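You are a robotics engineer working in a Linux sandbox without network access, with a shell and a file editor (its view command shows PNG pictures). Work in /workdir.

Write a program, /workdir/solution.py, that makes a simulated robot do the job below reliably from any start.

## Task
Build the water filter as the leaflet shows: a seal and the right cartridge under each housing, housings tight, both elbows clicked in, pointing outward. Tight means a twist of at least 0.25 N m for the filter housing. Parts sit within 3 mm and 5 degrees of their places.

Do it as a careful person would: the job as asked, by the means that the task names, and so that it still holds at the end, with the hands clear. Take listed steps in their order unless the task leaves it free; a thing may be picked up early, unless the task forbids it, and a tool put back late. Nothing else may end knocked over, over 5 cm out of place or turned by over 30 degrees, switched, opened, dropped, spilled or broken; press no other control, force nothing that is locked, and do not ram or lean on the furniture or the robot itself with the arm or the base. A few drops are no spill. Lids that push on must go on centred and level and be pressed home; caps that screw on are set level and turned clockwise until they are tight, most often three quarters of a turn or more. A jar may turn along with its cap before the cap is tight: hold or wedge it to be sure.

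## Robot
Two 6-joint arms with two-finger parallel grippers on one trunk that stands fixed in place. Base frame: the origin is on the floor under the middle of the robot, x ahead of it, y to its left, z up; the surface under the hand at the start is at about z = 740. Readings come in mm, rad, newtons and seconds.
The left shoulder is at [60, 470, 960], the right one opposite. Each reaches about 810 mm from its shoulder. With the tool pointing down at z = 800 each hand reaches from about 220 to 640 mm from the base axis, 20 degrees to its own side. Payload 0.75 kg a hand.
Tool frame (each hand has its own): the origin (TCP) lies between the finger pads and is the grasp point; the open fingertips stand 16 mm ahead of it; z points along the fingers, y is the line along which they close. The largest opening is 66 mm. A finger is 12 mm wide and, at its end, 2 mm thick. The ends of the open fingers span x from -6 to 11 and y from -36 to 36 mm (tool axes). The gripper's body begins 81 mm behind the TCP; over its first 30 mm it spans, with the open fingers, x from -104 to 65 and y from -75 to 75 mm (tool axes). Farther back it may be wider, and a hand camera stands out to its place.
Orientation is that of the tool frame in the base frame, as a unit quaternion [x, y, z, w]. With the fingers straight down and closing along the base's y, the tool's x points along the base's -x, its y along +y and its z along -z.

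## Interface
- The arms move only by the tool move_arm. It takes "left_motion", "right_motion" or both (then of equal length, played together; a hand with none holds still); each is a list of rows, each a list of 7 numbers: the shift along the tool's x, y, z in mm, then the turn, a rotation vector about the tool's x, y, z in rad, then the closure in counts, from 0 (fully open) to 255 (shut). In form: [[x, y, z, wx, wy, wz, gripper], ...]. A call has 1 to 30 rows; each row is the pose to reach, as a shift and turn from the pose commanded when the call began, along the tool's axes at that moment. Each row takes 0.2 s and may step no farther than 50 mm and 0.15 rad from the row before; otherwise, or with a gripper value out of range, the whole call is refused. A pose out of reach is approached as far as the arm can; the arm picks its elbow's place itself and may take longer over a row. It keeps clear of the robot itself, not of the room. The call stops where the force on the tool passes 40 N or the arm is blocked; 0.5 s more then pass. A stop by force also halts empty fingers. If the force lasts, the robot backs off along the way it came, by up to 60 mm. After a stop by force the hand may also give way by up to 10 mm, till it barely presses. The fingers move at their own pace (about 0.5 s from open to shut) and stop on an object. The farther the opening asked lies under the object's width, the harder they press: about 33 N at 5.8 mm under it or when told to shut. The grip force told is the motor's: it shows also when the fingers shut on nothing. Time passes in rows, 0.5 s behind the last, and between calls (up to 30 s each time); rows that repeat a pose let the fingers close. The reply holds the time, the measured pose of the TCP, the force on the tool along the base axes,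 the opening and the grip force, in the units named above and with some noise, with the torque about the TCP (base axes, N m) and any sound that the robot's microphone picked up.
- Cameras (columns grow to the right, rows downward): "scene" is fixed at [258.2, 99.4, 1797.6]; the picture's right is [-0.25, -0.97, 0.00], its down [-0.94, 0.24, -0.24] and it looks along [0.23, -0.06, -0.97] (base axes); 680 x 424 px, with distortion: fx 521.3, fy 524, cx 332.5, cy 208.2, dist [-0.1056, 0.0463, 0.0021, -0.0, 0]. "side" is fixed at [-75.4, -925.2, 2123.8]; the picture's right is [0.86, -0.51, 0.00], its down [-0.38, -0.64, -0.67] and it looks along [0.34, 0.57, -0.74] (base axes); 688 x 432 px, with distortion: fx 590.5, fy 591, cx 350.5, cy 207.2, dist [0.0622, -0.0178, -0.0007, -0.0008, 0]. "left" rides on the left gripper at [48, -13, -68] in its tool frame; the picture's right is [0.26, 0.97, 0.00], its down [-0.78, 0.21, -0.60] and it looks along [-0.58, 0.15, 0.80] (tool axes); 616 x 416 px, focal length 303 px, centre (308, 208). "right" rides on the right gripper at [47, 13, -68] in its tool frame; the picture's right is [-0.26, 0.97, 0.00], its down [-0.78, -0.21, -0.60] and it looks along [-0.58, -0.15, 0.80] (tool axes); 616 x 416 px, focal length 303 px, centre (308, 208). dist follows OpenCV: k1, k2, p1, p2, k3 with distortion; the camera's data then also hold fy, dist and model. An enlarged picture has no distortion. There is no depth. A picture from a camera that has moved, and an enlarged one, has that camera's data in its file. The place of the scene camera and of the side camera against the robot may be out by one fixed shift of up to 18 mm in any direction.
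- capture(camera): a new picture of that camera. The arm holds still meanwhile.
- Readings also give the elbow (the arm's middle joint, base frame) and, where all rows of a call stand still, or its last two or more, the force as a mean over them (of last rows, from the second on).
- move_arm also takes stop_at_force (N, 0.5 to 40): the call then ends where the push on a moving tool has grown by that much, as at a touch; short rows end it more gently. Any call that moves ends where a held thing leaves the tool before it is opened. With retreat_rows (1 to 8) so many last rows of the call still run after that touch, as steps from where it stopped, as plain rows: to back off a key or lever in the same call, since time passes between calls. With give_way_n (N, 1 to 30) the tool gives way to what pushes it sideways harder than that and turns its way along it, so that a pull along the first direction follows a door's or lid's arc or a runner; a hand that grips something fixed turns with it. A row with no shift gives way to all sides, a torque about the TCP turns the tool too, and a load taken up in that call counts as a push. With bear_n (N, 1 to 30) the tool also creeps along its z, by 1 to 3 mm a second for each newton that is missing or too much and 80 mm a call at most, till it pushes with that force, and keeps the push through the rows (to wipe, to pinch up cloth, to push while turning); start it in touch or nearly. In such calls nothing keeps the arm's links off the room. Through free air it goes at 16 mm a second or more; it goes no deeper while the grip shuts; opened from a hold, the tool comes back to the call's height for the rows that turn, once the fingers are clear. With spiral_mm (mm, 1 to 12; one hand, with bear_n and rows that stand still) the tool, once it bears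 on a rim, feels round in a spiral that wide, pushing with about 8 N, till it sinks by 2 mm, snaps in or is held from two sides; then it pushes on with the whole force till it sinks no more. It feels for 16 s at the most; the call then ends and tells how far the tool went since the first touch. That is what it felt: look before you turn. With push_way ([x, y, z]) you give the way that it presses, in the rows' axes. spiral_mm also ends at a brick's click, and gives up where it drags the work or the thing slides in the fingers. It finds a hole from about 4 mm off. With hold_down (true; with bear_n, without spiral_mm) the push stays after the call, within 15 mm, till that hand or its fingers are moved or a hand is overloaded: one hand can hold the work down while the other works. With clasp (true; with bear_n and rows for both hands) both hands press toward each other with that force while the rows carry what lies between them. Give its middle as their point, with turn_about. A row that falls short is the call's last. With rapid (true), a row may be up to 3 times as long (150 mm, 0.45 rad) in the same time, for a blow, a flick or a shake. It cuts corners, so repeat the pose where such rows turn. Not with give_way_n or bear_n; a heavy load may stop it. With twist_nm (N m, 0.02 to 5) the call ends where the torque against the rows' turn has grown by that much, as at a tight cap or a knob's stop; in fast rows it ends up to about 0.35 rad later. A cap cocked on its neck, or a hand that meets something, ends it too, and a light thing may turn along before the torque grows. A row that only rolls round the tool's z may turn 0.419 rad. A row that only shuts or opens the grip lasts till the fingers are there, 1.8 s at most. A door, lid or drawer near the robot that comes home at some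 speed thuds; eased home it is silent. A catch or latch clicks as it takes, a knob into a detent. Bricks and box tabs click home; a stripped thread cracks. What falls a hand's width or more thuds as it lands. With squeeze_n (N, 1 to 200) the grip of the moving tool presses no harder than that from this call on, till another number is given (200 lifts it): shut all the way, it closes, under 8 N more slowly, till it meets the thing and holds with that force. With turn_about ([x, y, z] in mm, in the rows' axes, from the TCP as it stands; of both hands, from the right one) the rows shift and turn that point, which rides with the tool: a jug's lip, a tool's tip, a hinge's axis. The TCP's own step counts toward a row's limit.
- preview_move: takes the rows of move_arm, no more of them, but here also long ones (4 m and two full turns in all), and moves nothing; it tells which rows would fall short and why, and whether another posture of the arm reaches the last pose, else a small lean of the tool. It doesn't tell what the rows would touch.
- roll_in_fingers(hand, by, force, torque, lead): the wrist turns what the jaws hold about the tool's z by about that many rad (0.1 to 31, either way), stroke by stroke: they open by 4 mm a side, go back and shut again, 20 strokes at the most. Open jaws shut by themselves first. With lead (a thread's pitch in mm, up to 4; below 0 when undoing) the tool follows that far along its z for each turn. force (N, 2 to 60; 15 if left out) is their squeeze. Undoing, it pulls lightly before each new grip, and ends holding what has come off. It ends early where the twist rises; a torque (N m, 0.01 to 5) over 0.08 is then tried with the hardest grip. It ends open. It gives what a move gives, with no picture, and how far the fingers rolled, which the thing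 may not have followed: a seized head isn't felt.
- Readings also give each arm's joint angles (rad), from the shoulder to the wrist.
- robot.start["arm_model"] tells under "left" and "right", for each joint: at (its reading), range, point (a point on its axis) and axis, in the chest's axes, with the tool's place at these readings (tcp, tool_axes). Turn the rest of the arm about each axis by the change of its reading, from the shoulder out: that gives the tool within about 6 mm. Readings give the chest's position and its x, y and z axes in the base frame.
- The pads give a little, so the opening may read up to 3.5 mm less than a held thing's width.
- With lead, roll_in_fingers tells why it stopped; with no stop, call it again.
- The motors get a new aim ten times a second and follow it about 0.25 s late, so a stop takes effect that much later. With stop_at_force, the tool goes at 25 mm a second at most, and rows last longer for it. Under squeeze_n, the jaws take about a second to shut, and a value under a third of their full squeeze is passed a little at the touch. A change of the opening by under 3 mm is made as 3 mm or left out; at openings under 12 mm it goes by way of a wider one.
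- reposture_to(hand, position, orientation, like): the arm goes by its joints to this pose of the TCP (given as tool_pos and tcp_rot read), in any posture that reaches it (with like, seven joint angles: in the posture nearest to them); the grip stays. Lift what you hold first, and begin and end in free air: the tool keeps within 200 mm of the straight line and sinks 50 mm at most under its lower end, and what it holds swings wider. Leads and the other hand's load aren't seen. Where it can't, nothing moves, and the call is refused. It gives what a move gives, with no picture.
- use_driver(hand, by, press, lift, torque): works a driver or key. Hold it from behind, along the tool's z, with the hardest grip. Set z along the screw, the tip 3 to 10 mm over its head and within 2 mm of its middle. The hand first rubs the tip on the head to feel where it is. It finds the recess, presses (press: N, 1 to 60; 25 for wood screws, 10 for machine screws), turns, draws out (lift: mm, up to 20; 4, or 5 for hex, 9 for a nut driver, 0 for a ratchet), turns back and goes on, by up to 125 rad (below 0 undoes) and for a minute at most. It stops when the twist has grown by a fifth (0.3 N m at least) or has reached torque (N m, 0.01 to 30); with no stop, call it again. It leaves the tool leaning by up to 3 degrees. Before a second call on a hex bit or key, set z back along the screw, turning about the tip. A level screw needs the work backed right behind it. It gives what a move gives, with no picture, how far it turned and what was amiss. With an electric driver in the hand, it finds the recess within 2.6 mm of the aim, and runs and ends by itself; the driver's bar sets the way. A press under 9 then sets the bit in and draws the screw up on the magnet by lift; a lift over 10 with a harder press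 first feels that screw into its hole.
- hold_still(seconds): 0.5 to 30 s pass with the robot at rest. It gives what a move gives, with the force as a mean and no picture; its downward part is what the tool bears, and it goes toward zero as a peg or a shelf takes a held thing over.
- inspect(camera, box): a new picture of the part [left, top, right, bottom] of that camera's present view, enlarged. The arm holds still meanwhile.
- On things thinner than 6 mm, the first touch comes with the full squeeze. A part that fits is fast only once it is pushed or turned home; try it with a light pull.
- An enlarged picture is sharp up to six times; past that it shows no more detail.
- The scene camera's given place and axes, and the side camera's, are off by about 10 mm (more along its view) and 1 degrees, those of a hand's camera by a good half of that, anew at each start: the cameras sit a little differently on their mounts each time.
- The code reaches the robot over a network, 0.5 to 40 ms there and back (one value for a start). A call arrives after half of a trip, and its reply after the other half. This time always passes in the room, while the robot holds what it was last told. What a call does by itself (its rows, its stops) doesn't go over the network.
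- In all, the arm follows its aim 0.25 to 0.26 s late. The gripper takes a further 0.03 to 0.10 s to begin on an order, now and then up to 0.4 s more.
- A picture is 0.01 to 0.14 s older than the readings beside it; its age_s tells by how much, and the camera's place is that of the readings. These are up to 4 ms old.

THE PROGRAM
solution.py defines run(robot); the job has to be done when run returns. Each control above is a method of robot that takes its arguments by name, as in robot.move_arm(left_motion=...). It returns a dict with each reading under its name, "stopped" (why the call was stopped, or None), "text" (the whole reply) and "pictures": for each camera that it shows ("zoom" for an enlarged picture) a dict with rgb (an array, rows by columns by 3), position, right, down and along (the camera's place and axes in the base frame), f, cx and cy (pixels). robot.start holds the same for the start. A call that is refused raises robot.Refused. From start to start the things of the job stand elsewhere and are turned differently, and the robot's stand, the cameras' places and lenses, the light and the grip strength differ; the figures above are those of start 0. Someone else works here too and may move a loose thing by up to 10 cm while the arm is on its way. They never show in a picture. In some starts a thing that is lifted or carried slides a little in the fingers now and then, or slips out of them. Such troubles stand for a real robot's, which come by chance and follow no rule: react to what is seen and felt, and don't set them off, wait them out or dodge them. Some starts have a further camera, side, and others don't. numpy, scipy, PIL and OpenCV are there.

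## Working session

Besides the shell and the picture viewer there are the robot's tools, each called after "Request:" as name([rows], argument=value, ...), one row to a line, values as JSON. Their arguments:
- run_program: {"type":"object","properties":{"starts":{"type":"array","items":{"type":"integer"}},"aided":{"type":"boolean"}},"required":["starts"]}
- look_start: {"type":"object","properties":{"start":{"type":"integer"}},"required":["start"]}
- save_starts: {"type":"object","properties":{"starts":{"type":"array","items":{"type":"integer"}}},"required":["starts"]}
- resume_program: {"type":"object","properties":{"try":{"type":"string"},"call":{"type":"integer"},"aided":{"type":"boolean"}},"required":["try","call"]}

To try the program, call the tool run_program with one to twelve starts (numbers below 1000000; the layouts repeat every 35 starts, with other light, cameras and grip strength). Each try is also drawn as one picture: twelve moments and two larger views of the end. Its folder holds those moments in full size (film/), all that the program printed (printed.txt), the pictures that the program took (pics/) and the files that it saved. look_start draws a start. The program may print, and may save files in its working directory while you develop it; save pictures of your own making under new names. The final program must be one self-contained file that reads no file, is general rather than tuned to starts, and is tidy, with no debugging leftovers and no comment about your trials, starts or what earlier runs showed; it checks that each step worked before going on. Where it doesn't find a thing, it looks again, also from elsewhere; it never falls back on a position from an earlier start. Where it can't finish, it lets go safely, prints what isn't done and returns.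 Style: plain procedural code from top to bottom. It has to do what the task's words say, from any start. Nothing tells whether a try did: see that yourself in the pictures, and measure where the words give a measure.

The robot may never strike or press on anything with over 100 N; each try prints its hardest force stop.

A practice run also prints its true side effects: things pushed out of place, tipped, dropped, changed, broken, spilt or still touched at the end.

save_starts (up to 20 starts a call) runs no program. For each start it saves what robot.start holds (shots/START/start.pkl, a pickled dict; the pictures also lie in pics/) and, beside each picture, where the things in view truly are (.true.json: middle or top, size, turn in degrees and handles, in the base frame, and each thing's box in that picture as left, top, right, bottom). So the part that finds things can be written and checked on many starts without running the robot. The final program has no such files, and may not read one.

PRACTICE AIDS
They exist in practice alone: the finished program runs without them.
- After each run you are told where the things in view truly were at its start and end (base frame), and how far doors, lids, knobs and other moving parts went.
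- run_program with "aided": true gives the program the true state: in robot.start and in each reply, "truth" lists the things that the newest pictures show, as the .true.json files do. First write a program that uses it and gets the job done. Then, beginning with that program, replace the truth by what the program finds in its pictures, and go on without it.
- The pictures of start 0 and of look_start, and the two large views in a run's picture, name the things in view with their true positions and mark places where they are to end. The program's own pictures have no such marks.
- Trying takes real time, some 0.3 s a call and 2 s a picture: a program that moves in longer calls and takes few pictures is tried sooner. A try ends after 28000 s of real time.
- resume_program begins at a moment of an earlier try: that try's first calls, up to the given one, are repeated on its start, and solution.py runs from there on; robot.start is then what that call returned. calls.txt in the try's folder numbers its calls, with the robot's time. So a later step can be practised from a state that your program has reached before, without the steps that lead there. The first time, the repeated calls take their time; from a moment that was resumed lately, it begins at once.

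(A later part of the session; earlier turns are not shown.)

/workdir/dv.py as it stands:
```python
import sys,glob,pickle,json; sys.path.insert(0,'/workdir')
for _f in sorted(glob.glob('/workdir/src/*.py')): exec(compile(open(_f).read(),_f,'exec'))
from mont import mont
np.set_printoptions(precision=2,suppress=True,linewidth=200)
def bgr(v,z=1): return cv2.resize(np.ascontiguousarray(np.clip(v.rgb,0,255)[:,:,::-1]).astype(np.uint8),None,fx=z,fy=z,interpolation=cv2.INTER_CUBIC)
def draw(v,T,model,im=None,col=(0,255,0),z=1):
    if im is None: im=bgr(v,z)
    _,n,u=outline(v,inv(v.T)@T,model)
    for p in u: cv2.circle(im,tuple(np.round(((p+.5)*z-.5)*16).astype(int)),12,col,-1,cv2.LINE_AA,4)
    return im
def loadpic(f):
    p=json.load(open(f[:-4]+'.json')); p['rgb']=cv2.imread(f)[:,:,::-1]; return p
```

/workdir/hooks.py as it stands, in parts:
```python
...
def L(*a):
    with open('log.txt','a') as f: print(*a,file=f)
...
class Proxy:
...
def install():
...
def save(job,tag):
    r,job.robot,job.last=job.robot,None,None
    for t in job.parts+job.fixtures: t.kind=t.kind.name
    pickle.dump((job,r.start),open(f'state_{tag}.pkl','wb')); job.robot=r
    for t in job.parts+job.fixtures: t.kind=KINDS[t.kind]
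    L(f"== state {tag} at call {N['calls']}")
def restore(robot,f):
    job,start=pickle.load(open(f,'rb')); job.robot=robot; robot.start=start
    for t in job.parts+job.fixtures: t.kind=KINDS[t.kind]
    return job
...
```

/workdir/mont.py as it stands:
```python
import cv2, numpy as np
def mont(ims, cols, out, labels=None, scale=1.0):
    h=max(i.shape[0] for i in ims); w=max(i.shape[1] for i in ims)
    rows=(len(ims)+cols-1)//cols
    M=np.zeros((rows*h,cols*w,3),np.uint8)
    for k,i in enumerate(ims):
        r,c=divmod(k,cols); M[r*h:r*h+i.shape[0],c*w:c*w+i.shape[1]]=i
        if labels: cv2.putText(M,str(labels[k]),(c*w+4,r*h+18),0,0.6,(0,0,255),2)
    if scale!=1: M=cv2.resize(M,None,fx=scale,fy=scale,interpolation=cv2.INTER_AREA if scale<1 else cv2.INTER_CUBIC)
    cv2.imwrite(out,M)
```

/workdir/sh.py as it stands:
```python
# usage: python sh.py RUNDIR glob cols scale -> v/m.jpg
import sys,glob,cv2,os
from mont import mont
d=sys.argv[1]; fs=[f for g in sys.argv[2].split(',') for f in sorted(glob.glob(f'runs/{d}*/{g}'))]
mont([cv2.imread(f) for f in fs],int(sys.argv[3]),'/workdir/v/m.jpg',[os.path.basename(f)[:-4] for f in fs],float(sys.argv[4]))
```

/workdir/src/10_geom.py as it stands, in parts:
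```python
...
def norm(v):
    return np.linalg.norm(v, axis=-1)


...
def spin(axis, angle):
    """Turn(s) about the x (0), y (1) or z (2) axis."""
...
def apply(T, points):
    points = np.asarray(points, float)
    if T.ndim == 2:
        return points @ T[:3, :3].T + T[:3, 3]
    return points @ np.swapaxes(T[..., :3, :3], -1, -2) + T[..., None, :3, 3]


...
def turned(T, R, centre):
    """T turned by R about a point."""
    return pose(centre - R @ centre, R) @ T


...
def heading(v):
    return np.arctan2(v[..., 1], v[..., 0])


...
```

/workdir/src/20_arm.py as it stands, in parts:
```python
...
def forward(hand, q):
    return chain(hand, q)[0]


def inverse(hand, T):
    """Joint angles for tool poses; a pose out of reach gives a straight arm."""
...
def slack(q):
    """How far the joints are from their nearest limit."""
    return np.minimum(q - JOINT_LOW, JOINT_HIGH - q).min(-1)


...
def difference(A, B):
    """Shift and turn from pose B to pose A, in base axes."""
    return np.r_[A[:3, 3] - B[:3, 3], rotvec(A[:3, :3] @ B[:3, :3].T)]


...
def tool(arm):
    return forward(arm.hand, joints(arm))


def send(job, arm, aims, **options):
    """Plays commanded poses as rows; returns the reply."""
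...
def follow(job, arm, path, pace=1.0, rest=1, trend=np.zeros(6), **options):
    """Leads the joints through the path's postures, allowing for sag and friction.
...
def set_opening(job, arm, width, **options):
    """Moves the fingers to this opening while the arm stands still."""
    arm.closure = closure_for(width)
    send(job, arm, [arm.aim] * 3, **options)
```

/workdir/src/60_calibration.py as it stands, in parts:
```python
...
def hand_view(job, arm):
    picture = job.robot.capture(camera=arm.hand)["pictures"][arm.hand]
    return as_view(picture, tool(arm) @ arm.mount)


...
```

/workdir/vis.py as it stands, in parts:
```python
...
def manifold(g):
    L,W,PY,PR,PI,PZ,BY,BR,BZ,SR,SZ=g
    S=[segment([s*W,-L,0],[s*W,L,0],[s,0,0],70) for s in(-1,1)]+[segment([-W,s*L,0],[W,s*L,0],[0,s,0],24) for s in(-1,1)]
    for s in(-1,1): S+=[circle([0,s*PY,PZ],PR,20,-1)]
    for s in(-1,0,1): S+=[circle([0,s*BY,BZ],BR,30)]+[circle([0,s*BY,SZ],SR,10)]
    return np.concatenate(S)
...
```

Request:
resume_program(try="017_start0", call=197, aided=true)

```text
start 0: the program ran to its end; ended at 333 s after 37 calls; force stops 0; side effects: filter bowl1 is still touched; picture: runs/020_start0/film.png
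truly, at the start (base frame, mm): seal ring middle [608.0, -218.0, 760.0], turned -101.0 degrees; sediment cartridge middle [345.0, 411.0, 791.0], turned 98.0 degrees; seal ring middle [590.0, -307.0, 760.0], turned -101.0 degrees; carbon cartridge middle [299.0, 122.0, 791.0], turned 134.0 degrees; seal ring middle [661.0, -274.0, 760.0], turned -101.0 degrees; softener cartridge middle [462.0, 309.0, 791.0], turned 166.0 degrees; filter housing middle [585.0, 73.0, 769.0], turned 110.0 degrees; filter housing middle [566.0, 261.0, 811.0], turned -72.0 degrees; filter housing middle [584.0, 397.0, 769.0], turned -106.0 degrees; red elbow middle [475.0, -287.0, 749.0], turned -68.0 degrees; blue elbow middle [454.0, -206.0, 750.0], turned 124.0 degrees; parts board middle [625.0, -300.0, 750.0], turned -101.0 degrees; leaflet middle [754.0, 63.0, 873.0], turned -88.0 degrees
truly, at the end (base frame, mm): seal ring middle [480.0, 85.0, 782.0], turned -46.0 degrees; sediment cartridge middle [479.0, 85.0, 843.0], turned 116.0 degrees; seal ring middle [480.0, -85.0, 782.0], turned -55.0 degrees; carbon cartridge middle [479.0, 1.0, 843.0], turned 177.0 degrees; seal ring middle [480.0, 0.0, 782.0], turned -62.0 degrees; softener cartridge middle [480.0, -85.0, 843.0], turned -149.0 degrees; filter housing middle [585.0, 73.0, 769.0], turned 110.0 degrees; filter housing middle [480.0, 85.0, 862.0], turned -91.0 degrees; filter housing middle [584.0, 397.0, 769.0], turned -106.0 degrees; red elbow middle [475.0, -287.0, 749.0], turned -68.0 degrees; blue elbow middle [454.0, -206.0, 750.0], turned 124.0 degrees; leaflet middle [754.0, 63.0, 873.0], turned -88.0 degrees; parts board middle [625.0, -300.0, 750.0], turned -101.0 degrees
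```

```bash
cd /workdir && rm v/m.jpg; cat runs/020_start0/log.txt | grep -v opening | tail -n +10; tail -1 runs/020_start0/calls.txt; python sh.py 020 'fit00[2-9].jpg' 2 1
```

```text
 pick c11 held
  look_out c14 True [-223.39  -91.25   98.92]
  close_view zoom 1.1 manifold share 0.98 n 105 [-0.13 -0.87 -0.18 -0.13  0.03 -0.08]
  fit2 c15 housing share 0.86 n 95 moved [ 0.48 -0.4   0.13] [ 0.  -0.6 12.4] lean 0.4 | est [477.67  85.62 986.99] true-est [ 1.33 -1.62 -0.99] tilt 1 yaw -91.0
      err [-0.22 -0.36  4.99 -0.27 -0.12  0.21] [-1. -1.  1.  1. -1. -1.]
      err [-0.26 -0.38  1.27 -0.13 -0.26  0.22] [-1. -1.  1.  1. -1. -1.]
      err [-0.44 -0.88  2.33 -0.35 -0.17  0.12] [ 1. -1.  1. -1. -1. -1.]
      err [-0.03  0.97 -1.05 -0.14  0.1   0.2 ] [ 1. -1.  1.  1. -1. -1.]
      err [ 1.17  1.2   2.34  0.1  -0.17 -0.22] [-1. -1.  1.  1. -1.  1.]
      err [ 0.95 -1.2   2.11 -0.33 -0.33 -0.31] [-1. -1. -1. -1.  1. -1.]
  glide c22 short 3.0 [-0.07 -0.52 -2.96 -0.11  0.09 -0.26] trim [ -0.  -3. -10.   1.   6.   1.]
  close_view zoom 1.1 manifold share 0.99 n 79 [-0.04 -0.73 -0.1  -0.15  0.01 -0.03]
  fit3 c23 housing share 0.91 n 101 moved [ 1.06  0.43 -0.73] [ 0.3 -1.3 -4.9] lean 1.5 | est [479.59  87.12 975.23] true-est [ 0.41 -2.12 -0.23] tilt 0 yaw -91.0
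      err [ 1.   -1.7   4.75 -0.52 -0.52 -0.03] [-1.  1.  1.  1. -1. -1.]
      err [-1.16  0.17 -2.69  0.02 -0.09 -0.01] [-1.  1.  1.  1. -1. -1.]
      err [-0.27  0.87 -1.4   0.01 -0.05 -0.2 ] [ 1.  1.  1.  1. -1. -1.]
      err [ 0.13  0.62 -2.18 -0.04 -0.02  0.13] [-1.  1.  1.  1. -1. -1.]
      err [-0.65 -0.   -1.44 -0.05  0.06  0.19] [-1.  1.  1.  1. -1. -1.]
      err [-0.75 -0.3  -0.66 -0.04  0.04  0.02] [-1.  1.  1.  1. -1. -1.]
      err [-0.18 -0.5  -0.36 -0.01  0.06 -0.25] [ 1.  1.  1.  1. -1. -1.]
  glide c31 short -0.3 [ 0.63 -0.17  0.25 -0.01  0.07 -0.15] trim [ 1. -5.  0.  2. -5.  0.]
  close_view zoom 1.9 manifold share 0.84 n 57 [-0.19 -0.88 -0.31 -0.15  0.06 -0.07]
  fit4 c32 housing share 0.79 n 83 moved [-0.45  0.08 -1.01] [ 0.3  0.5 -1.4] lean 0.5 | est [477.58  86.37 871.73] true-est [ 0.42 -2.37  1.27] tilt 2 yaw -91.0
      err [ 1.36  0.19  4.12 -0.06 -0.36  0.23] [ 1.  1.  1.  1. -1. -1.]
      err [ 0.51  0.5  -0.74  0.07  0.11  0.21] [ 1.  1.  1. -1. -1. -1.]
      err [-0.66  0.57 -2.34  0.07  0.32  0.11] [-1.  1.  1.  1. -1. -1.]
  glide c36 short 14.9 [ -0.69  -0.2  -14.88   0.19   0.46   0.23] trim [-0. -5. -1.  1. -3.  2.]
  close_view zoom 1.9 manifold share 0.80 n 48 [-0.03 -1.19 -0.17 -0.19  0.02 -0.11]
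  fit5 c37 housing share 0.72 n 76 moved [0.19 0.52 0.4 ] [ 0.5 -0.1  7.2] lean 0.6 | est [479.73  86.7  861.27] true-est [ 0.27 -1.7   0.73] tilt 0 yaw -91.0
== state h1 at call 37
234 332.6 s inspect
```

View /workdir/v/m.jpg

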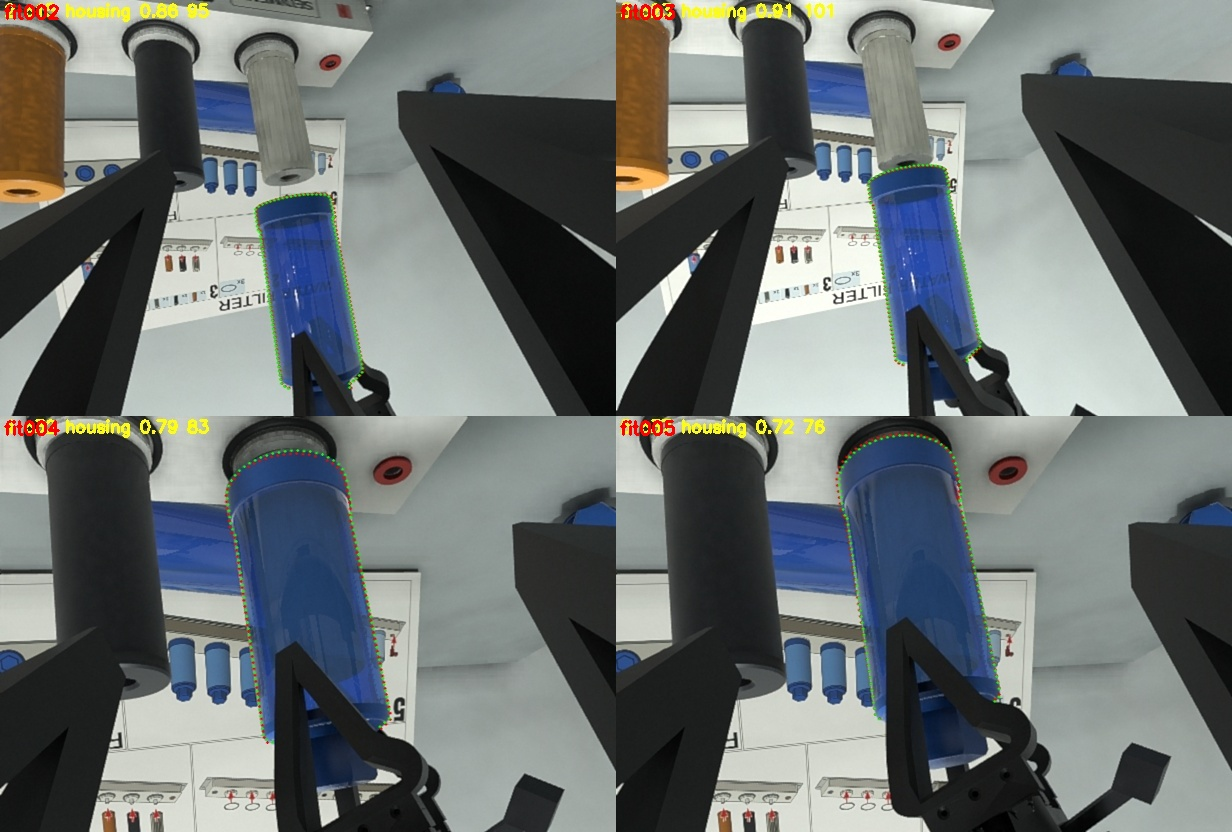

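```bash
cd /workdir
cat > solution.py <<'E'
import sys; sys.path.insert(0,'/workdir')
import hooks,dv
hooks.install()
from hooks import *
from dv import *
def run(robot):
    LIMIT[0]=300; robot=Proxy(robot); job=restore(robot,'/workdir/runs/020_start0/state_h1.pkl'); M=job.manifold.T
    arm=job.arms['left']; o=job.arms['right']; h=arm.held; c=apply(M,[0,85,0])
    def rep(tag):
        r=robot.last; t=r['text']; F=np.array(r['left_wrist_force']); Q=np.array(r['left_wrist_torque']); hand_view(job,o)
        tt=min([t for t in TRUTH[0] if 'housing' in t['name']],key=lambda t:norm(np.array(t['centre'])[:2]-c[:2]))
        T=tool(arm); L(tag,'tool',T[:3,3]-c,'az %.1f'%np.degrees(heading(T[:3,1])),'w',arm.width,'F',F,'Q',Q,tt['centre'],tt['yaw'],tt['tilt'])
    G=tool(arm); G=turned(G,np.eye(3),c)
    angs=np.radians(np.arange(-180,181,10)); q=inverse('left',np.array([turned(G,spin(2,a),c) for a in angs]))
    L([(int(round(np.degrees(a))),round(float(s),2)) for a,s in zip(angs,slack(q))])
    arm.trim*=.3
    for k in range(5):
        a0=0 if k==0 else 60
        for a in np.radians(np.arange(a0-15,-61,-15)):
            T=turned(G,spin(2,a),c); T[2,3]=tool(arm)[2,3]-3
            follow(job,arm,[inverse('left',T)],.5,2); rep(f'{k} {np.degrees(a):.0f}')
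            Q=robot.last
        G[2,3]=tool(arm)[2,3]
        set_opening(job,arm,66); rep('open')
        follow(job,arm,[inverse('left',turned(G,spin(2,a),c)) for a in np.radians(np.arange(-45,61,15))],1,2); rep('back')
        set_opening(job,arm,0); rep('shut')
        save(job,f's{k}')
        if k==2: break
E
```

```text
(no output)
```

Request:
resume_program(try="020_start0", call=234, aided=true)

```text
start 0: the program ran to its end; ended at 389 s after 58 calls; force stops 0; side effects: filter bowl1 is still touched; picture: runs/021_start0/film.png
truly, at the start (base frame, mm): seal ring middle [608.0, -218.0, 760.0], turned -101.0 degrees; sediment cartridge middle [345.0, 411.0, 791.0], turned 98.0 degrees; seal ring middle [590.0, -307.0, 760.0], turned -101.0 degrees; carbon cartridge middle [299.0, 122.0, 791.0], turned 134.0 degrees; seal ring middle [661.0, -274.0, 760.0], turned -101.0 degrees; softener cartridge middle [462.0, 309.0, 791.0], turned 166.0 degrees; filter housing middle [585.0, 73.0, 769.0], turned 110.0 degrees; filter housing middle [566.0, 261.0, 811.0], turned -72.0 degrees; filter housing middle [584.0, 397.0, 769.0], turned -106.0 degrees; red elbow middle [475.0, -287.0, 749.0], turned -68.0 degrees; blue elbow middle [454.0, -206.0, 750.0], turned 124.0 degrees; parts board middle [625.0, -300.0, 750.0], turned -101.0 degrees; leaflet middle [754.0, 63.0, 873.0], turned -88.0 degrees
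truly, at the end (base frame, mm): seal ring middle [480.0, 85.0, 782.0], turned -46.0 degrees; sediment cartridge middle [479.0, 85.0, 843.0], turned 116.0 degrees; seal ring middle [480.0, -85.0, 782.0], turned -55.0 degrees; carbon cartridge middle [479.0, 1.0, 843.0], turned 177.0 degrees; seal ring middle [480.0, 0.0, 782.0], turned -62.0 degrees; softener cartridge middle [480.0, -85.0, 843.0], turned -149.0 degrees; filter housing middle [585.0, 73.0, 769.0], turned 110.0 degrees; filter housing middle [480.0, 85.0, 860.0], turned -38.0 degrees; filter housing middle [584.0, 397.0, 769.0], turned -106.0 degrees; red elbow middle [475.0, -287.0, 749.0], turned -68.0 degrees; blue elbow middle [454.0, -206.0, 750.0], turned 124.0 degrees; leaflet middle [754.0, 63.0, 873.0], turned -88.0 degrees; parts board middle [625.0, -300.0, 750.0], turned -101.0 degrees
```

```bash
cd /workdir && cat runs/021_start0/log.txt | grep -v opening; tail -1 runs/021_start0/calls.txt
```

```text
[(-180, -0.25), (-170, -0.25), (-160, -0.25), (-150, -0.25), (-140, -0.25), (-130, -0.25), (-120, -0.25), (-110, -0.25), (-100, -0.25), (-90, -0.04), (-80, 0.18), (-70, 0.27), (-60, 0.34), (-50, 0.39), (-40, 0.43), (-30, 0.47), (-20, 0.5), (-10, 0.53), (0, 0.55), (10, 0.55), (20, 0.56), (30, 0.55), (40, 0.53), (50, 0.51), (60, 0.48), (70, 0.45), (80, 0.4), (90, 0.35), (100, 0.29), (110, 0.22), (120, 0.04), (130, -0.25), (140, -0.25), (150, -0.25), (160, -0.25), (170, -0.25), (180, -0.25)]
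0 -15 tool [  1.76  -2.75 115.85] az 19.4 w 56.2 F [-11.5   8.6   3.1] Q [-0.05 -0.39  0.16] [480.0, 85.0, 862.0] -110.0 0
0 -30 tool [  1.07  -2.68 115.51] az 4.1 w 56.2 F [-11.7   8.4   2.8] Q [-0.07 -0.4   0.14] [480.0, 85.0, 862.0] -125.0 0
0 -45 tool [  0.19  -3.03 115.2 ] az -10.8 w 56.2 F [-13.4   9.1   0.8] Q [-0.2  -0.63  0.21] [480.0, 85.0, 862.0] -140.0 0
0 -60 tool [ -0.92  -2.98 115.03] az -25.6 w 56.2 F [-11.8   7.9   2.2] Q [-0.11 -0.4   0.19] [480.0, 85.0, 862.0] -155.0 0
open tool [ -1.01  -2.84 112.2 ] az -25.6 w 66.0 F [-7.5  5.  -0.1] Q [-0.03  0.04  0.1 ] [480.0, 85.0, 862.0] -155.0 0
back tool [  1.67   2.56 113.79] az 94.3 w 66.0 F [-9.7 10.9  0.6] Q [-0.08 -0.01 -0.1 ] [480.0, 85.0, 862.0] -155.0 0
shut tool [  1.31   0.48 113.6 ] az 94.4 w 55.9 F [-1.9  1.6  2.1] Q [-0.09  0.23 -0.05] [480.0, 85.0, 862.0] -157.0 0
== state s0 at call 14
1 45 tool [  1.59   0.23 113.41] az 79.2 w 55.9 F [  8.4 -10.8   0.6] Q [ 0.58 -0.01  0.12] [480.0, 85.0, 862.0] -173.0 0
1 30 tool [  1.46   0.02 113.21] az 64.2 w 55.9 F [ 6.9 -7.8  3. ] Q [ 0.59 -0.03  0.11] [480.0, 85.0, 862.0] 172.0 0
1 15 tool [  1.52  -0.65 113.09] az 49.2 w 55.9 F [ 4.4 -5.9  2.7] Q [ 0.52 -0.07  0.08] [480.0, 85.0, 862.0] 157.0 0
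1 0 tool [  1.38  -0.54 113.02] az 34.1 w 55.9 F [-14.3  10.7   4.3] Q [ 0.15 -0.46  0.16] [480.0, 85.0, 862.0] 142.0 0
1 -15 tool [  1.03  -0.8  112.98] az 19.1 w 55.9 F [-13.5   9.5   4.5] Q [ 0.14 -0.35  0.16] [480.0, 85.0, 862.0] 127.0 0
1 -30 tool [  0.91  -0.91 112.8 ] az 4.4 w 55.9 F [-13.3  10.6   3.2] Q [ 0.03 -0.44  0.19] [480.0, 85.0, 861.0] 112.0 0
1 -45 tool [  0.52  -0.88 112.71] az -10.3 w 55.9 F [-13.4   9.5   3.6] Q [ 0.16 -0.23  0.14] [480.0, 85.0, 861.0] 97.0 0
1 -60 tool [  0.05  -0.7  112.62] az -24.8 w 55.9 F [-11.3   8.    2.5] Q [0.52 0.39 0.16] [480.0, 85.0, 861.0] 83.0 0
open tool [  0.34  -0.46 108.85] az -25.2 w 65.8 F [-11.7   8.4  -0.5] Q [-0.06  0.08  0.1 ] [480.0, 85.0, 861.0] 83.0 0
back tool [  2.23   1.75 110.87] az 94.6 w 65.8 F [-8.8 10.5 -1.6] Q [-0.11  0.   -0.06] [480.0, 85.0, 861.0] 83.0 0
shut tool [  2.17   0.56 110.73] az 94.6 w 55.6 F [-3.   2.8  1.3] Q [-0.08  0.19  0.09] [480.0, 85.0, 861.0] 82.0 0
== state s1 at call 36
2 45 tool [  2.48   0.1  110.62] az 79.5 w 55.6 F [ 7.8 -8.6  2.7] Q [0.23 0.23 0.14] [480.0, 85.0, 861.0] 67.0 0
2 30 tool [  1.97  -0.27 110.58] az 64.5 w 55.6 F [ 7.7 -7.8  1.9] Q [0.23 0.19 0.13] [480.0, 85.0, 861.0] 52.0 0
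2 15 tool [  2.25  -1.08 110.18] az 49.6 w 55.6 F [-0.4  0.1  9.2] Q [0.33 0.11 0.07] [480.0, 85.0, 861.0] 37.0 0
2 0 tool [  1.64  -1.32 110.07] az 34.5 w 55.6 F [-11.3   9.8   4.2] Q [-0.02 -0.04  0.14] [480.0, 85.0, 861.0] 22.0 0
2 -15 tool [  1.42  -1.53 109.94] az 19.6 w 55.6 F [-13.4  10.    3.8] Q [-0.1  -0.24  0.13] [480.0, 85.0, 861.0] 7.0 0
2 -30 tool [  1.1   -1.53 109.98] az 4.7 w 55.6 F [-13.5   8.4   3. ] Q [ 0.02 -0.05  0.19] [480.0, 85.0, 861.0] -8.0 0
2 -45 tool [  0.27  -1.8  109.91] az -10.3 w 55.6 F [-12.7   8.5   1.8] Q [-0.12 -0.25  0.16] [480.0, 85.0, 860.0] -23.0 0
2 -60 tool [ -0.11  -1.57 109.58] az -25.1 w 55.6 F [-8.2  6.3  4.1] Q [0.19 0.33 0.17] [480.0, 85.0, 860.0] -38.0 0
open tool [  0.71  -1.73 107.52] az -25.4 w 65.5 F [-6.   4.5  1.4] Q [0.01 0.1  0.1 ] [480.0, 85.0, 860.0] -38.0 0
back tool [  2.04   0.87 107.04] az 94.5 w 65.5 F [-8.5 10.3  0. ] Q [-0.09 -0.03 -0.1 ] [480.0, 85.0, 860.0] -38.0 0
shut tool [  1.84   0.38 107.02] az 94.7 w 55.6 F [-6.2  7.6 -0.4] Q [-0.3   0.07 -0.13] [480.0, 85.0, 860.0] -38.0 0
== state s2 at call 58
292 389.1 s capture
```

```bash
cd /workdir && cat > solution.py <<'E'
import sys; sys.path.insert(0,'/workdir')
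import hooks,dv
hooks.install()
from hooks import *
from dv import *
def run(robot):
    LIMIT[0]=300; robot=Proxy(robot); job=restore(robot,'/workdir/runs/021_start0/state_s2.pkl'); M=job.manifold.T
    arm=job.arms['left']; o=job.arms['right']; h=arm.held; c=apply(M,[0,85,0])
    def rep(tag,pic=False):
        r=robot.last; F=np.array(r['left_wrist_force']); Q=np.array(r['left_wrist_torque']); x=''
        if pic or Q[2]>.27:
            hand_view(job,o)
            tt=min([t for t in TRUTH[0] if 'housing' in t['name']],key=lambda t:norm(np.array(t['centre'])[:2]-c[:2])); x=(tt['centre'][2],tt['yaw'])
        T=tool(arm); L(tag,'z %.1f'%(T[2,3]-c[2]),'az %.1f'%np.degrees(heading(T[:3,1])),'Q',Q,'lag6 %.0f'%(1e3*(inverse('left',arm.aim)-arm.read)[5]),x); return Q[2]
    G=turned(tool(arm),spin(2,np.radians(-60)),c); z0=113
    n=0
    for k in range(9):
        for a in np.radians(np.arange(45,-61,-15)):
            T=turned(G,spin(2,a),c); T[2,3]=tool(arm)[2,3]-2
            follow(job,arm,[inverse('left',T)],.5,2); n+=rep(f'{k} {np.degrees(a):.0f}')>.3
            if n>5: return
        G[2,3]=c[2]+z0-k*.6
        set_opening(job,arm,66); rep('open',True)
        follow(job,arm,[inverse('left',turned(G,spin(2,a),c)) for a in np.radians(np.arange(-45,61,15))],1,2)
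        set_opening(job,arm,0)
        save(job,f's{k}')
E
```

```text
(no output)
```

Request:
resume_program(try="021_start0", call=292, aided=true)

```text
start 0: the program ran to its end; ended at 559 s after 103 calls; force stops 3, the hardest at 46 N; side effects: filter bowl1 is still touched; picture: runs/022_start0/film.png
truly, at the start (base frame, mm): seal ring middle [608.0, -218.0, 760.0], turned -101.0 degrees; sediment cartridge middle [345.0, 411.0, 791.0], turned 98.0 degrees; seal ring middle [590.0, -307.0, 760.0], turned -101.0 degrees; carbon cartridge middle [299.0, 122.0, 791.0], turned 134.0 degrees; seal ring middle [661.0, -274.0, 760.0], turned -101.0 degrees; softener cartridge middle [462.0, 309.0, 791.0], turned 166.0 degrees; filter housing middle [585.0, 73.0, 769.0], turned 110.0 degrees; filter housing middle [566.0, 261.0, 811.0], turned -72.0 degrees; filter housing middle [584.0, 397.0, 769.0], turned -106.0 degrees; red elbow middle [475.0, -287.0, 749.0], turned -68.0 degrees; blue elbow middle [454.0, -206.0, 750.0], turned 124.0 degrees; parts board middle [625.0, -300.0, 750.0], turned -101.0 degrees; leaflet middle [754.0, 63.0, 873.0], turned -88.0 degrees
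truly, at the end (base frame, mm): seal ring middle [480.0, 85.0, 782.0], turned -48.0 degrees; seal ring middle [480.0, -85.0, 782.0], turned -55.0 degrees; carbon cartridge middle [479.0, 1.0, 843.0], turned 177.0 degrees; seal ring middle [480.0, 0.0, 782.0], turned -62.0 degrees; softener cartridge middle [480.0, -85.0, 843.0], turned -149.0 degrees; filter housing middle [585.0, 73.0, 769.0], turned 110.0 degrees; filter housing middle [480.0, 85.0, 855.0], turned -99.0 degrees; filter housing middle [584.0, 397.0, 769.0], turned -106.0 degrees; red elbow middle [475.0, -287.0, 749.0], turned -68.0 degrees; blue elbow middle [454.0, -206.0, 750.0], turned 124.0 degrees; leaflet middle [754.0, 63.0, 873.0], turned -88.0 degrees; parts board middle [625.0, -300.0, 750.0], turned -101.0 degrees
```

```bash
cd /workdir && cat runs/022_start0/log.txt | grep -v opening; tail -1 runs/022_start0/calls.txt
```

```text
0 45 z 107.0 az 80.0 Q [0.2  0.14 0.12] lag6 -12 
0 30 z 106.8 az 65.1 Q [0.17 0.19 0.1 ] lag6 -17 
0 15 z 106.6 az 49.9 Q [0.23 0.21 0.13] lag6 -11 
0 0 z 106.5 az 35.0 Q [-0.14 -0.22  0.14] lag6 -9 
0 -15 z 106.6 az 20.4 Q [0.08 0.18 0.14] lag6 -16 
0 -30 z 106.3 az 5.3 Q [0.16 0.27 0.14] lag6 -9 
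0 -45 z 106.5 az -9.8 Q [-0.08 -0.04  0.16] lag6 -12 
0 -60 z 106.3 az -25.0 Q [0.41 0.1  0.15] lag6 -6 
open z 103.3 az -25.4 Q [-0.08 -0.08  0.05] lag6 1 (860.0, -158.0)
== state s0 at call 12
1 45 z 111.1 az 79.8 Q [0.15 0.21 0.17] lag6 -8 
1 30 z 111.4 az 64.8 Q [0.15 0.24 0.13] lag6 -8 
1 15 z 111.2 az 50.1 Q [0.23 0.3  0.09] lag6 -13 
1 0 z 111.0 az 35.2 Q [-0.1  -0.13  0.15] lag6 -16 
1 -15 z 110.6 az 20.1 Q [-0.04  0.17  0.14] lag6 -8 
1 -30 z 110.8 az 4.9 Q [-0.14 -0.22  0.19] lag6 -6 
1 -45 z 110.7 az -9.9 Q [0.29 0.06 0.15] lag6 -7 
1 -60 z 110.4 az -24.6 Q [ 0.3  -0.08  0.17] lag6 -13 
open z 109.7 az -25.0 Q [0.1  0.09 0.06] lag6 -4 (859.0, 82.0)
== state s1 at call 24
2 45 z 110.9 az 79.6 Q [0.56 0.05 0.13] lag6 -8 
2 30 z 110.7 az 64.6 Q [0.49 0.1  0.13] lag6 -4 
2 15 z 110.7 az 49.7 Q [0.49 0.09 0.13] lag6 -6 
2 0 z 110.7 az 34.8 Q [ 0.08 -0.3   0.11] lag6 -4 
2 -15 z 110.6 az 19.8 Q [ 0.21 -0.27  0.14] lag6 -8 
2 -30 z 110.6 az 5.0 Q [ 0.19 -0.23  0.15] lag6 -6 
2 -45 z 110.3 az -9.8 Q [-0.14 -0.06  0.17] lag6 -8 
2 -60 z 110.3 az -24.9 Q [0.37 0.11 0.14] lag6 -6 
open z 109.2 az -24.9 Q [0.   0.17 0.08] lag6 -3 (858.0, -38.0)
== state s2 at call 36
3 45 z 110.3 az 80.3 Q [0.02 0.02 0.15] lag6 -17 
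3 30 z 110.1 az 65.1 Q [0.14 0.37 0.13] lag6 -15 
3 15 z 110.1 az 49.5 Q [ 0.49 -0.04  0.1 ] lag6 -1 
3 0 z 110.0 az 34.6 Q [ 0.18 -0.08  0.11] lag6 -1 
3 -15 z 109.7 az 20.3 Q [0.11 0.04 0.15] lag6 -14 
3 -30 z 109.7 az 5.1 Q [-0.02  0.04  0.18] lag6 -8 
3 -45 z 109.7 az -10.1 Q [-0.19 -0.14  0.18] lag6 -6 
3 -60 z 109.5 az -24.3 Q [0.32 0.4  0.16] lag6 -13 
open z 106.8 az -25.2 Q [-0.08 -0.02  0.17] lag6 2 (857.0, -158.0)
== state s3 at call 48
4 45 z 109.1 az 79.1 Q [0.75 0.05 0.08] lag6 -0 
4 30 z 108.8 az 64.6 Q [-0.13 -0.27  0.1 ] lag6 -7 
4 15 z 108.9 az 49.8 Q [0.3  0.34 0.09] lag6 -8 
4 0 z 108.6 az 35.1 Q [-0.11 -0.12  0.14] lag6 -14 
4 -15 z 108.7 az 19.9 Q [-0.11 -0.24  0.17] lag6 -6 
4 -30 z 108.6 az 5.1 Q [0.02 0.04 0.16] lag6 -9 
4 -45 z 108.4 az -9.8 Q [0.23 0.08 0.13] lag6 -5 
4 -60 z 108.3 az -24.8 Q [ 0.   -0.01  0.16] lag6 -8 
open z 107.3 az -25.1 Q [0.04 0.14 0.05] lag6 -0 (856.0, 81.0)
== state s4 at call 60
5 45 z 108.7 az 80.0 Q [0.21 0.25 0.14] lag6 -13 
5 30 z 108.6 az 64.9 Q [0.22 0.3  0.13] lag6 -14 
5 15 z 108.6 az 49.5 Q [ 0.55 -0.02  0.1 ] lag6 -2 
5 0 z 108.2 az 34.5 Q [ 0.12 -0.29  0.15] lag6 -0 
5 -15 z 108.1 az 19.9 Q [ 0.23 -0.09  0.15] lag6 -3 
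5 -30 z 108.0 az 4.9 Q [-0.1  -0.19  0.16] lag6 -5 
5 -45 z 107.9 az -9.7 Q [-0.1  -0.11  0.13] lag6 -11 
5 -60 z 107.8 az -24.6 Q [ 0.32 -0.09  0.18] lag6 -12 
open z 107.6 az -24.8 Q [-0.03  0.1   0.06] lag6 -7 (855.0, -38.0)
== state s5 at call 72
6 45 z 109.2 az 79.5 Q [ 0.6  -0.1   0.13] lag6 -6 
6 30 z 109.1 az 64.7 Q [0.55 0.04 0.12] lag6 -7 
6 15 z 108.9 az 49.8 Q [ 0.04 -0.15  0.17] lag6 -8 
6 0 z 108.5 az 36.2 Q [ 0.39 -0.48  1.1 ] lag6 -26 (855.0, -96.0)
6 -15 z 109.1 az 20.8 Q [-0.1  -0.31  0.67] lag6 -22 (855.0, -97.0)
6 -30 z 109.8 az 5.5 Q [-0.24 -0.47  0.64] lag6 -16 (855.0, -98.0)
6 -45 z 110.1 az -10.1 Q [-0.2  -0.45  0.67] lag6 -15 (855.0, -98.0)
6 -60 z 113.3 az -27.1 Q [ 0.02 -0.14 -0.02] lag6 1 
open z 111.0 az -24.9 Q [-0.03 -0.01  0.04] lag6 1 (855.0, -98.0)
== state s6 at call 88
7 45 z 107.5 az 80.7 Q [0.4  0.03 0.72] lag6 -29 (855.0, -98.0)
   # 91 stopped in row 6 (left hand): the force on the tool passed its limit at 40 N (the readings are from after the stop); the commanded pose is now the measured one ['stops so far: 1, the hardest at 40 N', 'stopped in row 6 (left hand): the force on the tool passed its limit at 40 N (the readings are from after the stop); the commanded pose is now the measured one']
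7 30 z 107.5 az 66.0 Q [ 0.31 -0.11  0.2 ] lag6 0 
   # 92 stopped in row 6 (left hand): the force on the tool passed its limit at 46 N (the readings are from after the stop); the commanded pose is now the measured one ['stops so far: 2, the hardest at 46 N', 'stopped in row 6 (left hand): the force on the tool passed its limit at 46 N (the readings are from after the stop); the commanded pose is now the measured one']
7 15 z 108.9 az 54.9 Q [-0.2   0.18 -0.69] lag6 -0 
   # 93 stopped in row 8 (left hand): the force on the tool passed its limit at 40 N (the readings are from after the stop); the commanded pose is now the measured one ['stops so far: 3, the hardest at 46 N', 'stopped in row 8 (left hand): the force on the tool passed its limit at 40 N (the readings are from after the stop); the commanded pose is now the measured one']
7 0 z 116.0 az 39.2 Q [-0.1   0.18 -0.4 ] lag6 -0 
   # 94 None ['stops so far: 3, the hardest at 46 N']
7 -15 z 128.4 az 19.6 Q [-0.48 -0.88  0.2 ] lag6 0 
   # 95 None ['stops so far: 3, the hardest at 46 N']
7 -30 z 142.1 az 3.6 Q [-0.25 -0.65  0.01] lag6 5 
   # 96 stopped in row 6 (left hand): the held thing left the tool; the commanded pose is now the measured one ['stops so far: 3, the hardest at 46 N', 'stopped in row 6 (left hand): the held thing left the tool; the commanded pose is now the measured one']
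7 -45 z 156.8 az -11.7 Q [ 0.11  0.1  -0.01] lag6 -0 
   # 97 None ['stops so far: 3, the hardest at 46 N']
7 -60 z 168.8 az -25.0 Q [-0.05  0.07  0.18] lag6 -6 
   # 98 None ['stops so far: 3, the hardest at 46 N']
open z 168.2 az -25.2 Q [-0.08  0.01 -0.06] lag6 -5 (855.0, -99.0)
   # 100 None ['stops so far: 3, the hardest at 46 N']
   # 101 None ['stops so far: 3, the hardest at 46 N']
== state s7 at call 101
   # 102 None ['stops so far: 3, the hardest at 46 N']
8 45 z 122.6 az 80.6 Q [ 0.46 -0.01  0.75] lag6 -21 (855.0, -99.0)
395 559.3 s capture
```

```bash
cd /workdir
cat > solution.py <<'E'
import sys; sys.path.insert(0,'/workdir')
import hooks,dv
hooks.install()
from hooks import *
from dv import *
def run(robot):
    LIMIT[0]=300; robot=Proxy(robot); job=restore(robot,'/workdir/runs/022_start0/state_s5.pkl'); M=job.manifold.T
    arm=job.arms['left']; o=job.arms['right']; h=arm.held; c=apply(M,[0,85,0])
    def rep(tag,pic=True):
        r=robot.last; F=np.array(r['left_wrist_force']); Q=np.array(r['left_wrist_torque']); x=''
        if pic:
            hand_view(job,o)
            tt=min([t for t in TRUTH[0] if 'housing' in t['name']],key=lambda t:norm(np.array(t['centre'])[:2]-c[:2])); x=(tt['centre'][2],tt['yaw'])
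        T=tool(arm); L(tag,'p',T[:3,3]-c,'az %.1f'%np.degrees(heading(T[:3,1])),'F',F,'Q',Q,r['left_grasp_force'],x); return Q[2]
    G=tool(arm); at=lambda d:inverse('left',turned(G,spin(2,np.radians(d)),c))
    set_opening(job,arm,66); set_opening(job,arm,0,squeeze_n=18); rep('shut')
    follow(job,arm,[at(-d) for d in range(5,100,5)],1,2,twist_nm=.3); L(robot.last['text']); rep('stroke')
    send(job,arm,[arm.aim]*4); rep('still')
    set_opening(job,arm,66); rep('open')
    for d in (-30,0,-30):
        follow(job,arm,[at(d)],.5); L('  err',difference(forward('left',at(d)),tool(arm))*[1,1,1,57,57,57])
    for sq in (18,200):
        follow(job,arm,[at(-30)],.5)
        set_opening(job,arm,0,squeeze_n=sq); rep('shut')
        for d in range(1,9):
            follow(job,arm,[at(-30-d)],1,2); rep(f'{sq} step {d}',d%4==0)
        set_opening(job,arm,66); rep('open')
E
```

```text
(no output)
```

Request:
resume_program(try="022_start0", call=364, aided=true)

```text
start 0: the program ran to its end; ended at 560 s after 42 calls; force stops 0; side effects: none; picture: runs/023_start0/film.png
truly, at the start (base frame, mm): seal ring middle [608.0, -218.0, 760.0], turned -101.0 degrees; sediment cartridge middle [345.0, 411.0, 791.0], turned 98.0 degrees; seal ring middle [590.0, -307.0, 760.0], turned -101.0 degrees; carbon cartridge middle [299.0, 122.0, 791.0], turned 134.0 degrees; seal ring middle [661.0, -274.0, 760.0], turned -101.0 degrees; softener cartridge middle [462.0, 309.0, 791.0], turned 166.0 degrees; filter housing middle [585.0, 73.0, 769.0], turned 110.0 degrees; filter housing middle [566.0, 261.0, 811.0], turned -72.0 degrees; filter housing middle [584.0, 397.0, 769.0], turned -106.0 degrees; red elbow middle [475.0, -287.0, 749.0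], turned -68.0 degrees; blue elbow middle [454.0, -206.0, 750.0], turned 124.0 degrees; parts board middle [625.0, -300.0, 750.0], turned -101.0 degrees; leaflet middle [754.0, 63.0, 873.0], turned -88.0 degrees
truly, at the end (base frame, mm): seal ring middle [480.0, 85.0, 782.0], turned -48.0 degrees; seal ring middle [480.0, -85.0, 782.0], turned -55.0 degrees; carbon cartridge middle [479.0, 1.0, 843.0], turned 177.0 degrees; seal ring middle [480.0, 0.0, 782.0], turned -62.0 degrees; softener cartridge middle [480.0, -85.0, 843.0], turned -149.0 degrees; filter housing middle [585.0, 73.0, 769.0], turned 110.0 degrees; filter housing middle [480.0, 85.0, 855.0], turned -97.0 degrees; filter housing middle [584.0, 397.0, 769.0], turned -106.0 degrees; red elbow middle [475.0, -287.0, 749.0], turned -68.0 degrees; blue elbow middle [454.0, -206.0, 750.0], turned 124.0 degrees; leaflet middle [754.0, 63.0, 873.0], turned -88.0 degrees; parts board middle [625.0, -300.0, 750.0], turned -101.0 degrees
```

```bash
cd /workdir && cat runs/023_start0/log.txt | grep -v "opening\|^right_\|^chest"; tail -1 runs/023_start0/calls.txt
```

```text
shut p [  1.7    0.53 108.91] az 94.9 F [-2.6  2.3  2.8] Q [ 0.08  0.01 -0.09] 16.3 (855.0, -39.0)
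   # 4 stopped in row 12 (left hand): the torque grew by the amount asked; the commanded pose is now the measured one ['stopped in row 12 (left hand): the torque grew by the amount asked; the commanded pose is now the measured one']
time_s: 521.0
left_tool_pos: [482.8, 87.8, 890.2]
left_tcp_rot: [0.379, 0.906, -0.11, 0.154]
left_wrist_force: [0.8, 1.8, 2.3]
left_wrist_torque: [-0.04, 0.24, -0.38]
left_gripper_width: 55.9
left_grasp_force: 16.7
left_joint angles: [0.693, 0.59, 0.0, 1.323, 0.155, 0.873, -0.178]
left_elbow: [225.9, 331.8, 1176.0]
left joints allow a turn about the tool's z of: [2.793, -3.142]
stopped in row 12 (left hand): the torque grew by the amount asked; the commanded pose is now the measured one
stroke p [  0.99  -0.19 108.6 ] az 38.9 F [0.8 1.8 2.3] Q [-0.04  0.24 -0.38] 16.7 (855.0, -94.0)
still p [  0.99  -0.25 108.64] az 39.0 F [-0.8  1.   0.8] Q [-0.14  0.1  -0.22] 16.3 (855.0, -94.0)
open p [  1.35  -0.57 108.71] az 39.1 F [ 1.7 -0.8 -0.1] Q [ 0.11  0.   -0.13] 0.0 (855.0, -94.0)
  err [-3.18  2.54 -6.14  0.78  1.   -0.61]
  err [ -3.74   2.32 -13.52   1.28   1.35  -0.52]
  err [ -3.58   2.98 -15.02   1.54   1.58  -0.74]
shut p [  4.74  -1.13 122.97] az 65.5 F [-8.3  6.4  2.6] Q [-0.08 -0.07 -0.07] 15.5 (855.0, -94.0)
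18 step 1 p [  4.86  -1.15 122.92] az 65.2 F [-6.5  4.2  3.2] Q [ 0.3  -0.06  0.59] 15.8 
18 step 2 p [  5.13  -1.39 122.7 ] az 64.6 F [-6.6  3.5  3.1] Q [ 0.31 -0.05  0.61] 16.0 
18 step 3 p [  5.56  -1.73 122.87] az 63.6 F [ 0.8 -2.   5.7] Q [0.21 0.22 0.49] 16.5 
18 step 4 p [  5.84  -2.02 122.69] az 62.3 F [-2.  -0.1  3.6] Q [-0.05  0.02  0.34] 16.2 (855.0, -95.0)
18 step 5 p [  6.09  -2.03 122.95] az 61.6 F [-4.   4.5  2. ] Q [0.12 0.01 0.66] 16.9 
18 step 6 p [  6.19  -2.37 122.91] az 60.5 F [ 0.4 -1.   3.2] Q [0.17 0.18 0.52] 16.8 
18 step 7 p [  6.47  -2.77 123.09] az 59.3 F [ 3.6 -5.6  2.8] Q [0.17 0.1  0.55] 16.8 
18 step 8 p [  6.75  -3.06 123.03] az 58.6 F [ 5.7 -6.3  4.6] Q [0.1  0.15 0.41] 16.2 (855.0, -95.0)
open p [  4.67  -1.64 119.04] az 57.6 F [ 4.8 -4.6  1.7] Q [0.1  0.11 0.07] 0.1 (855.0, -95.0)
shut p [  5.86  -1.75 123.34] az 65.7 F [-6.8  8.6  0.3] Q [-0.12 -0.08 -0.21] 32.4 (855.0, -95.0)
200 step 1 p [  6.09  -1.75 123.16] az 65.3 F [-0.7 -1.4  5.5] Q [ 0.75 -0.1   0.84] 33.4 
200 step 2 p [  6.24  -1.84 123.04] az 64.9 F [-0.5 -2.3  5.7] Q [ 0.67 -0.05  0.82] 33.3 
200 step 3 p [  6.63  -2.   122.8 ] az 64.0 F [ 2.5 -5.1  7.6] Q [0.42 0.29 0.89] 32.7 
200 step 4 p [  6.8   -2.12 122.79] az 63.1 F [ 4.5 -6.7  7.7] Q [0.36 0.27 0.92] 33.1 (855.0, -96.0)
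200 step 5 p [  6.94  -2.24 122.91] az 62.1 F [-0.4 -0.1  3. ] Q [0.41 0.04 0.95] 33.1 
200 step 6 p [  6.62  -2.25 122.72] az 61.1 F [-2.9  0.8  1.4] Q [ 0.21 -0.03  1.03] 32.8 
200 step 7 p [  6.92  -2.74 122.91] az 60.2 F [ 4.7 -4.4  8.3] Q [0.32 0.29 0.86] 32.5 
200 step 8 p [  7.16  -3.24 122.99] az 58.8 F [ 6.2 -5.5  3.3] Q [0.2  0.14 0.69] 33.1 (855.0, -97.0)
open p [  5.15  -3.68 121.3 ] az 57.3 F [ 2.9 -2.8  1.7] Q [0.03 0.11 0.03] 0.1 (855.0, -97.0)
406 560.3 s capture
```

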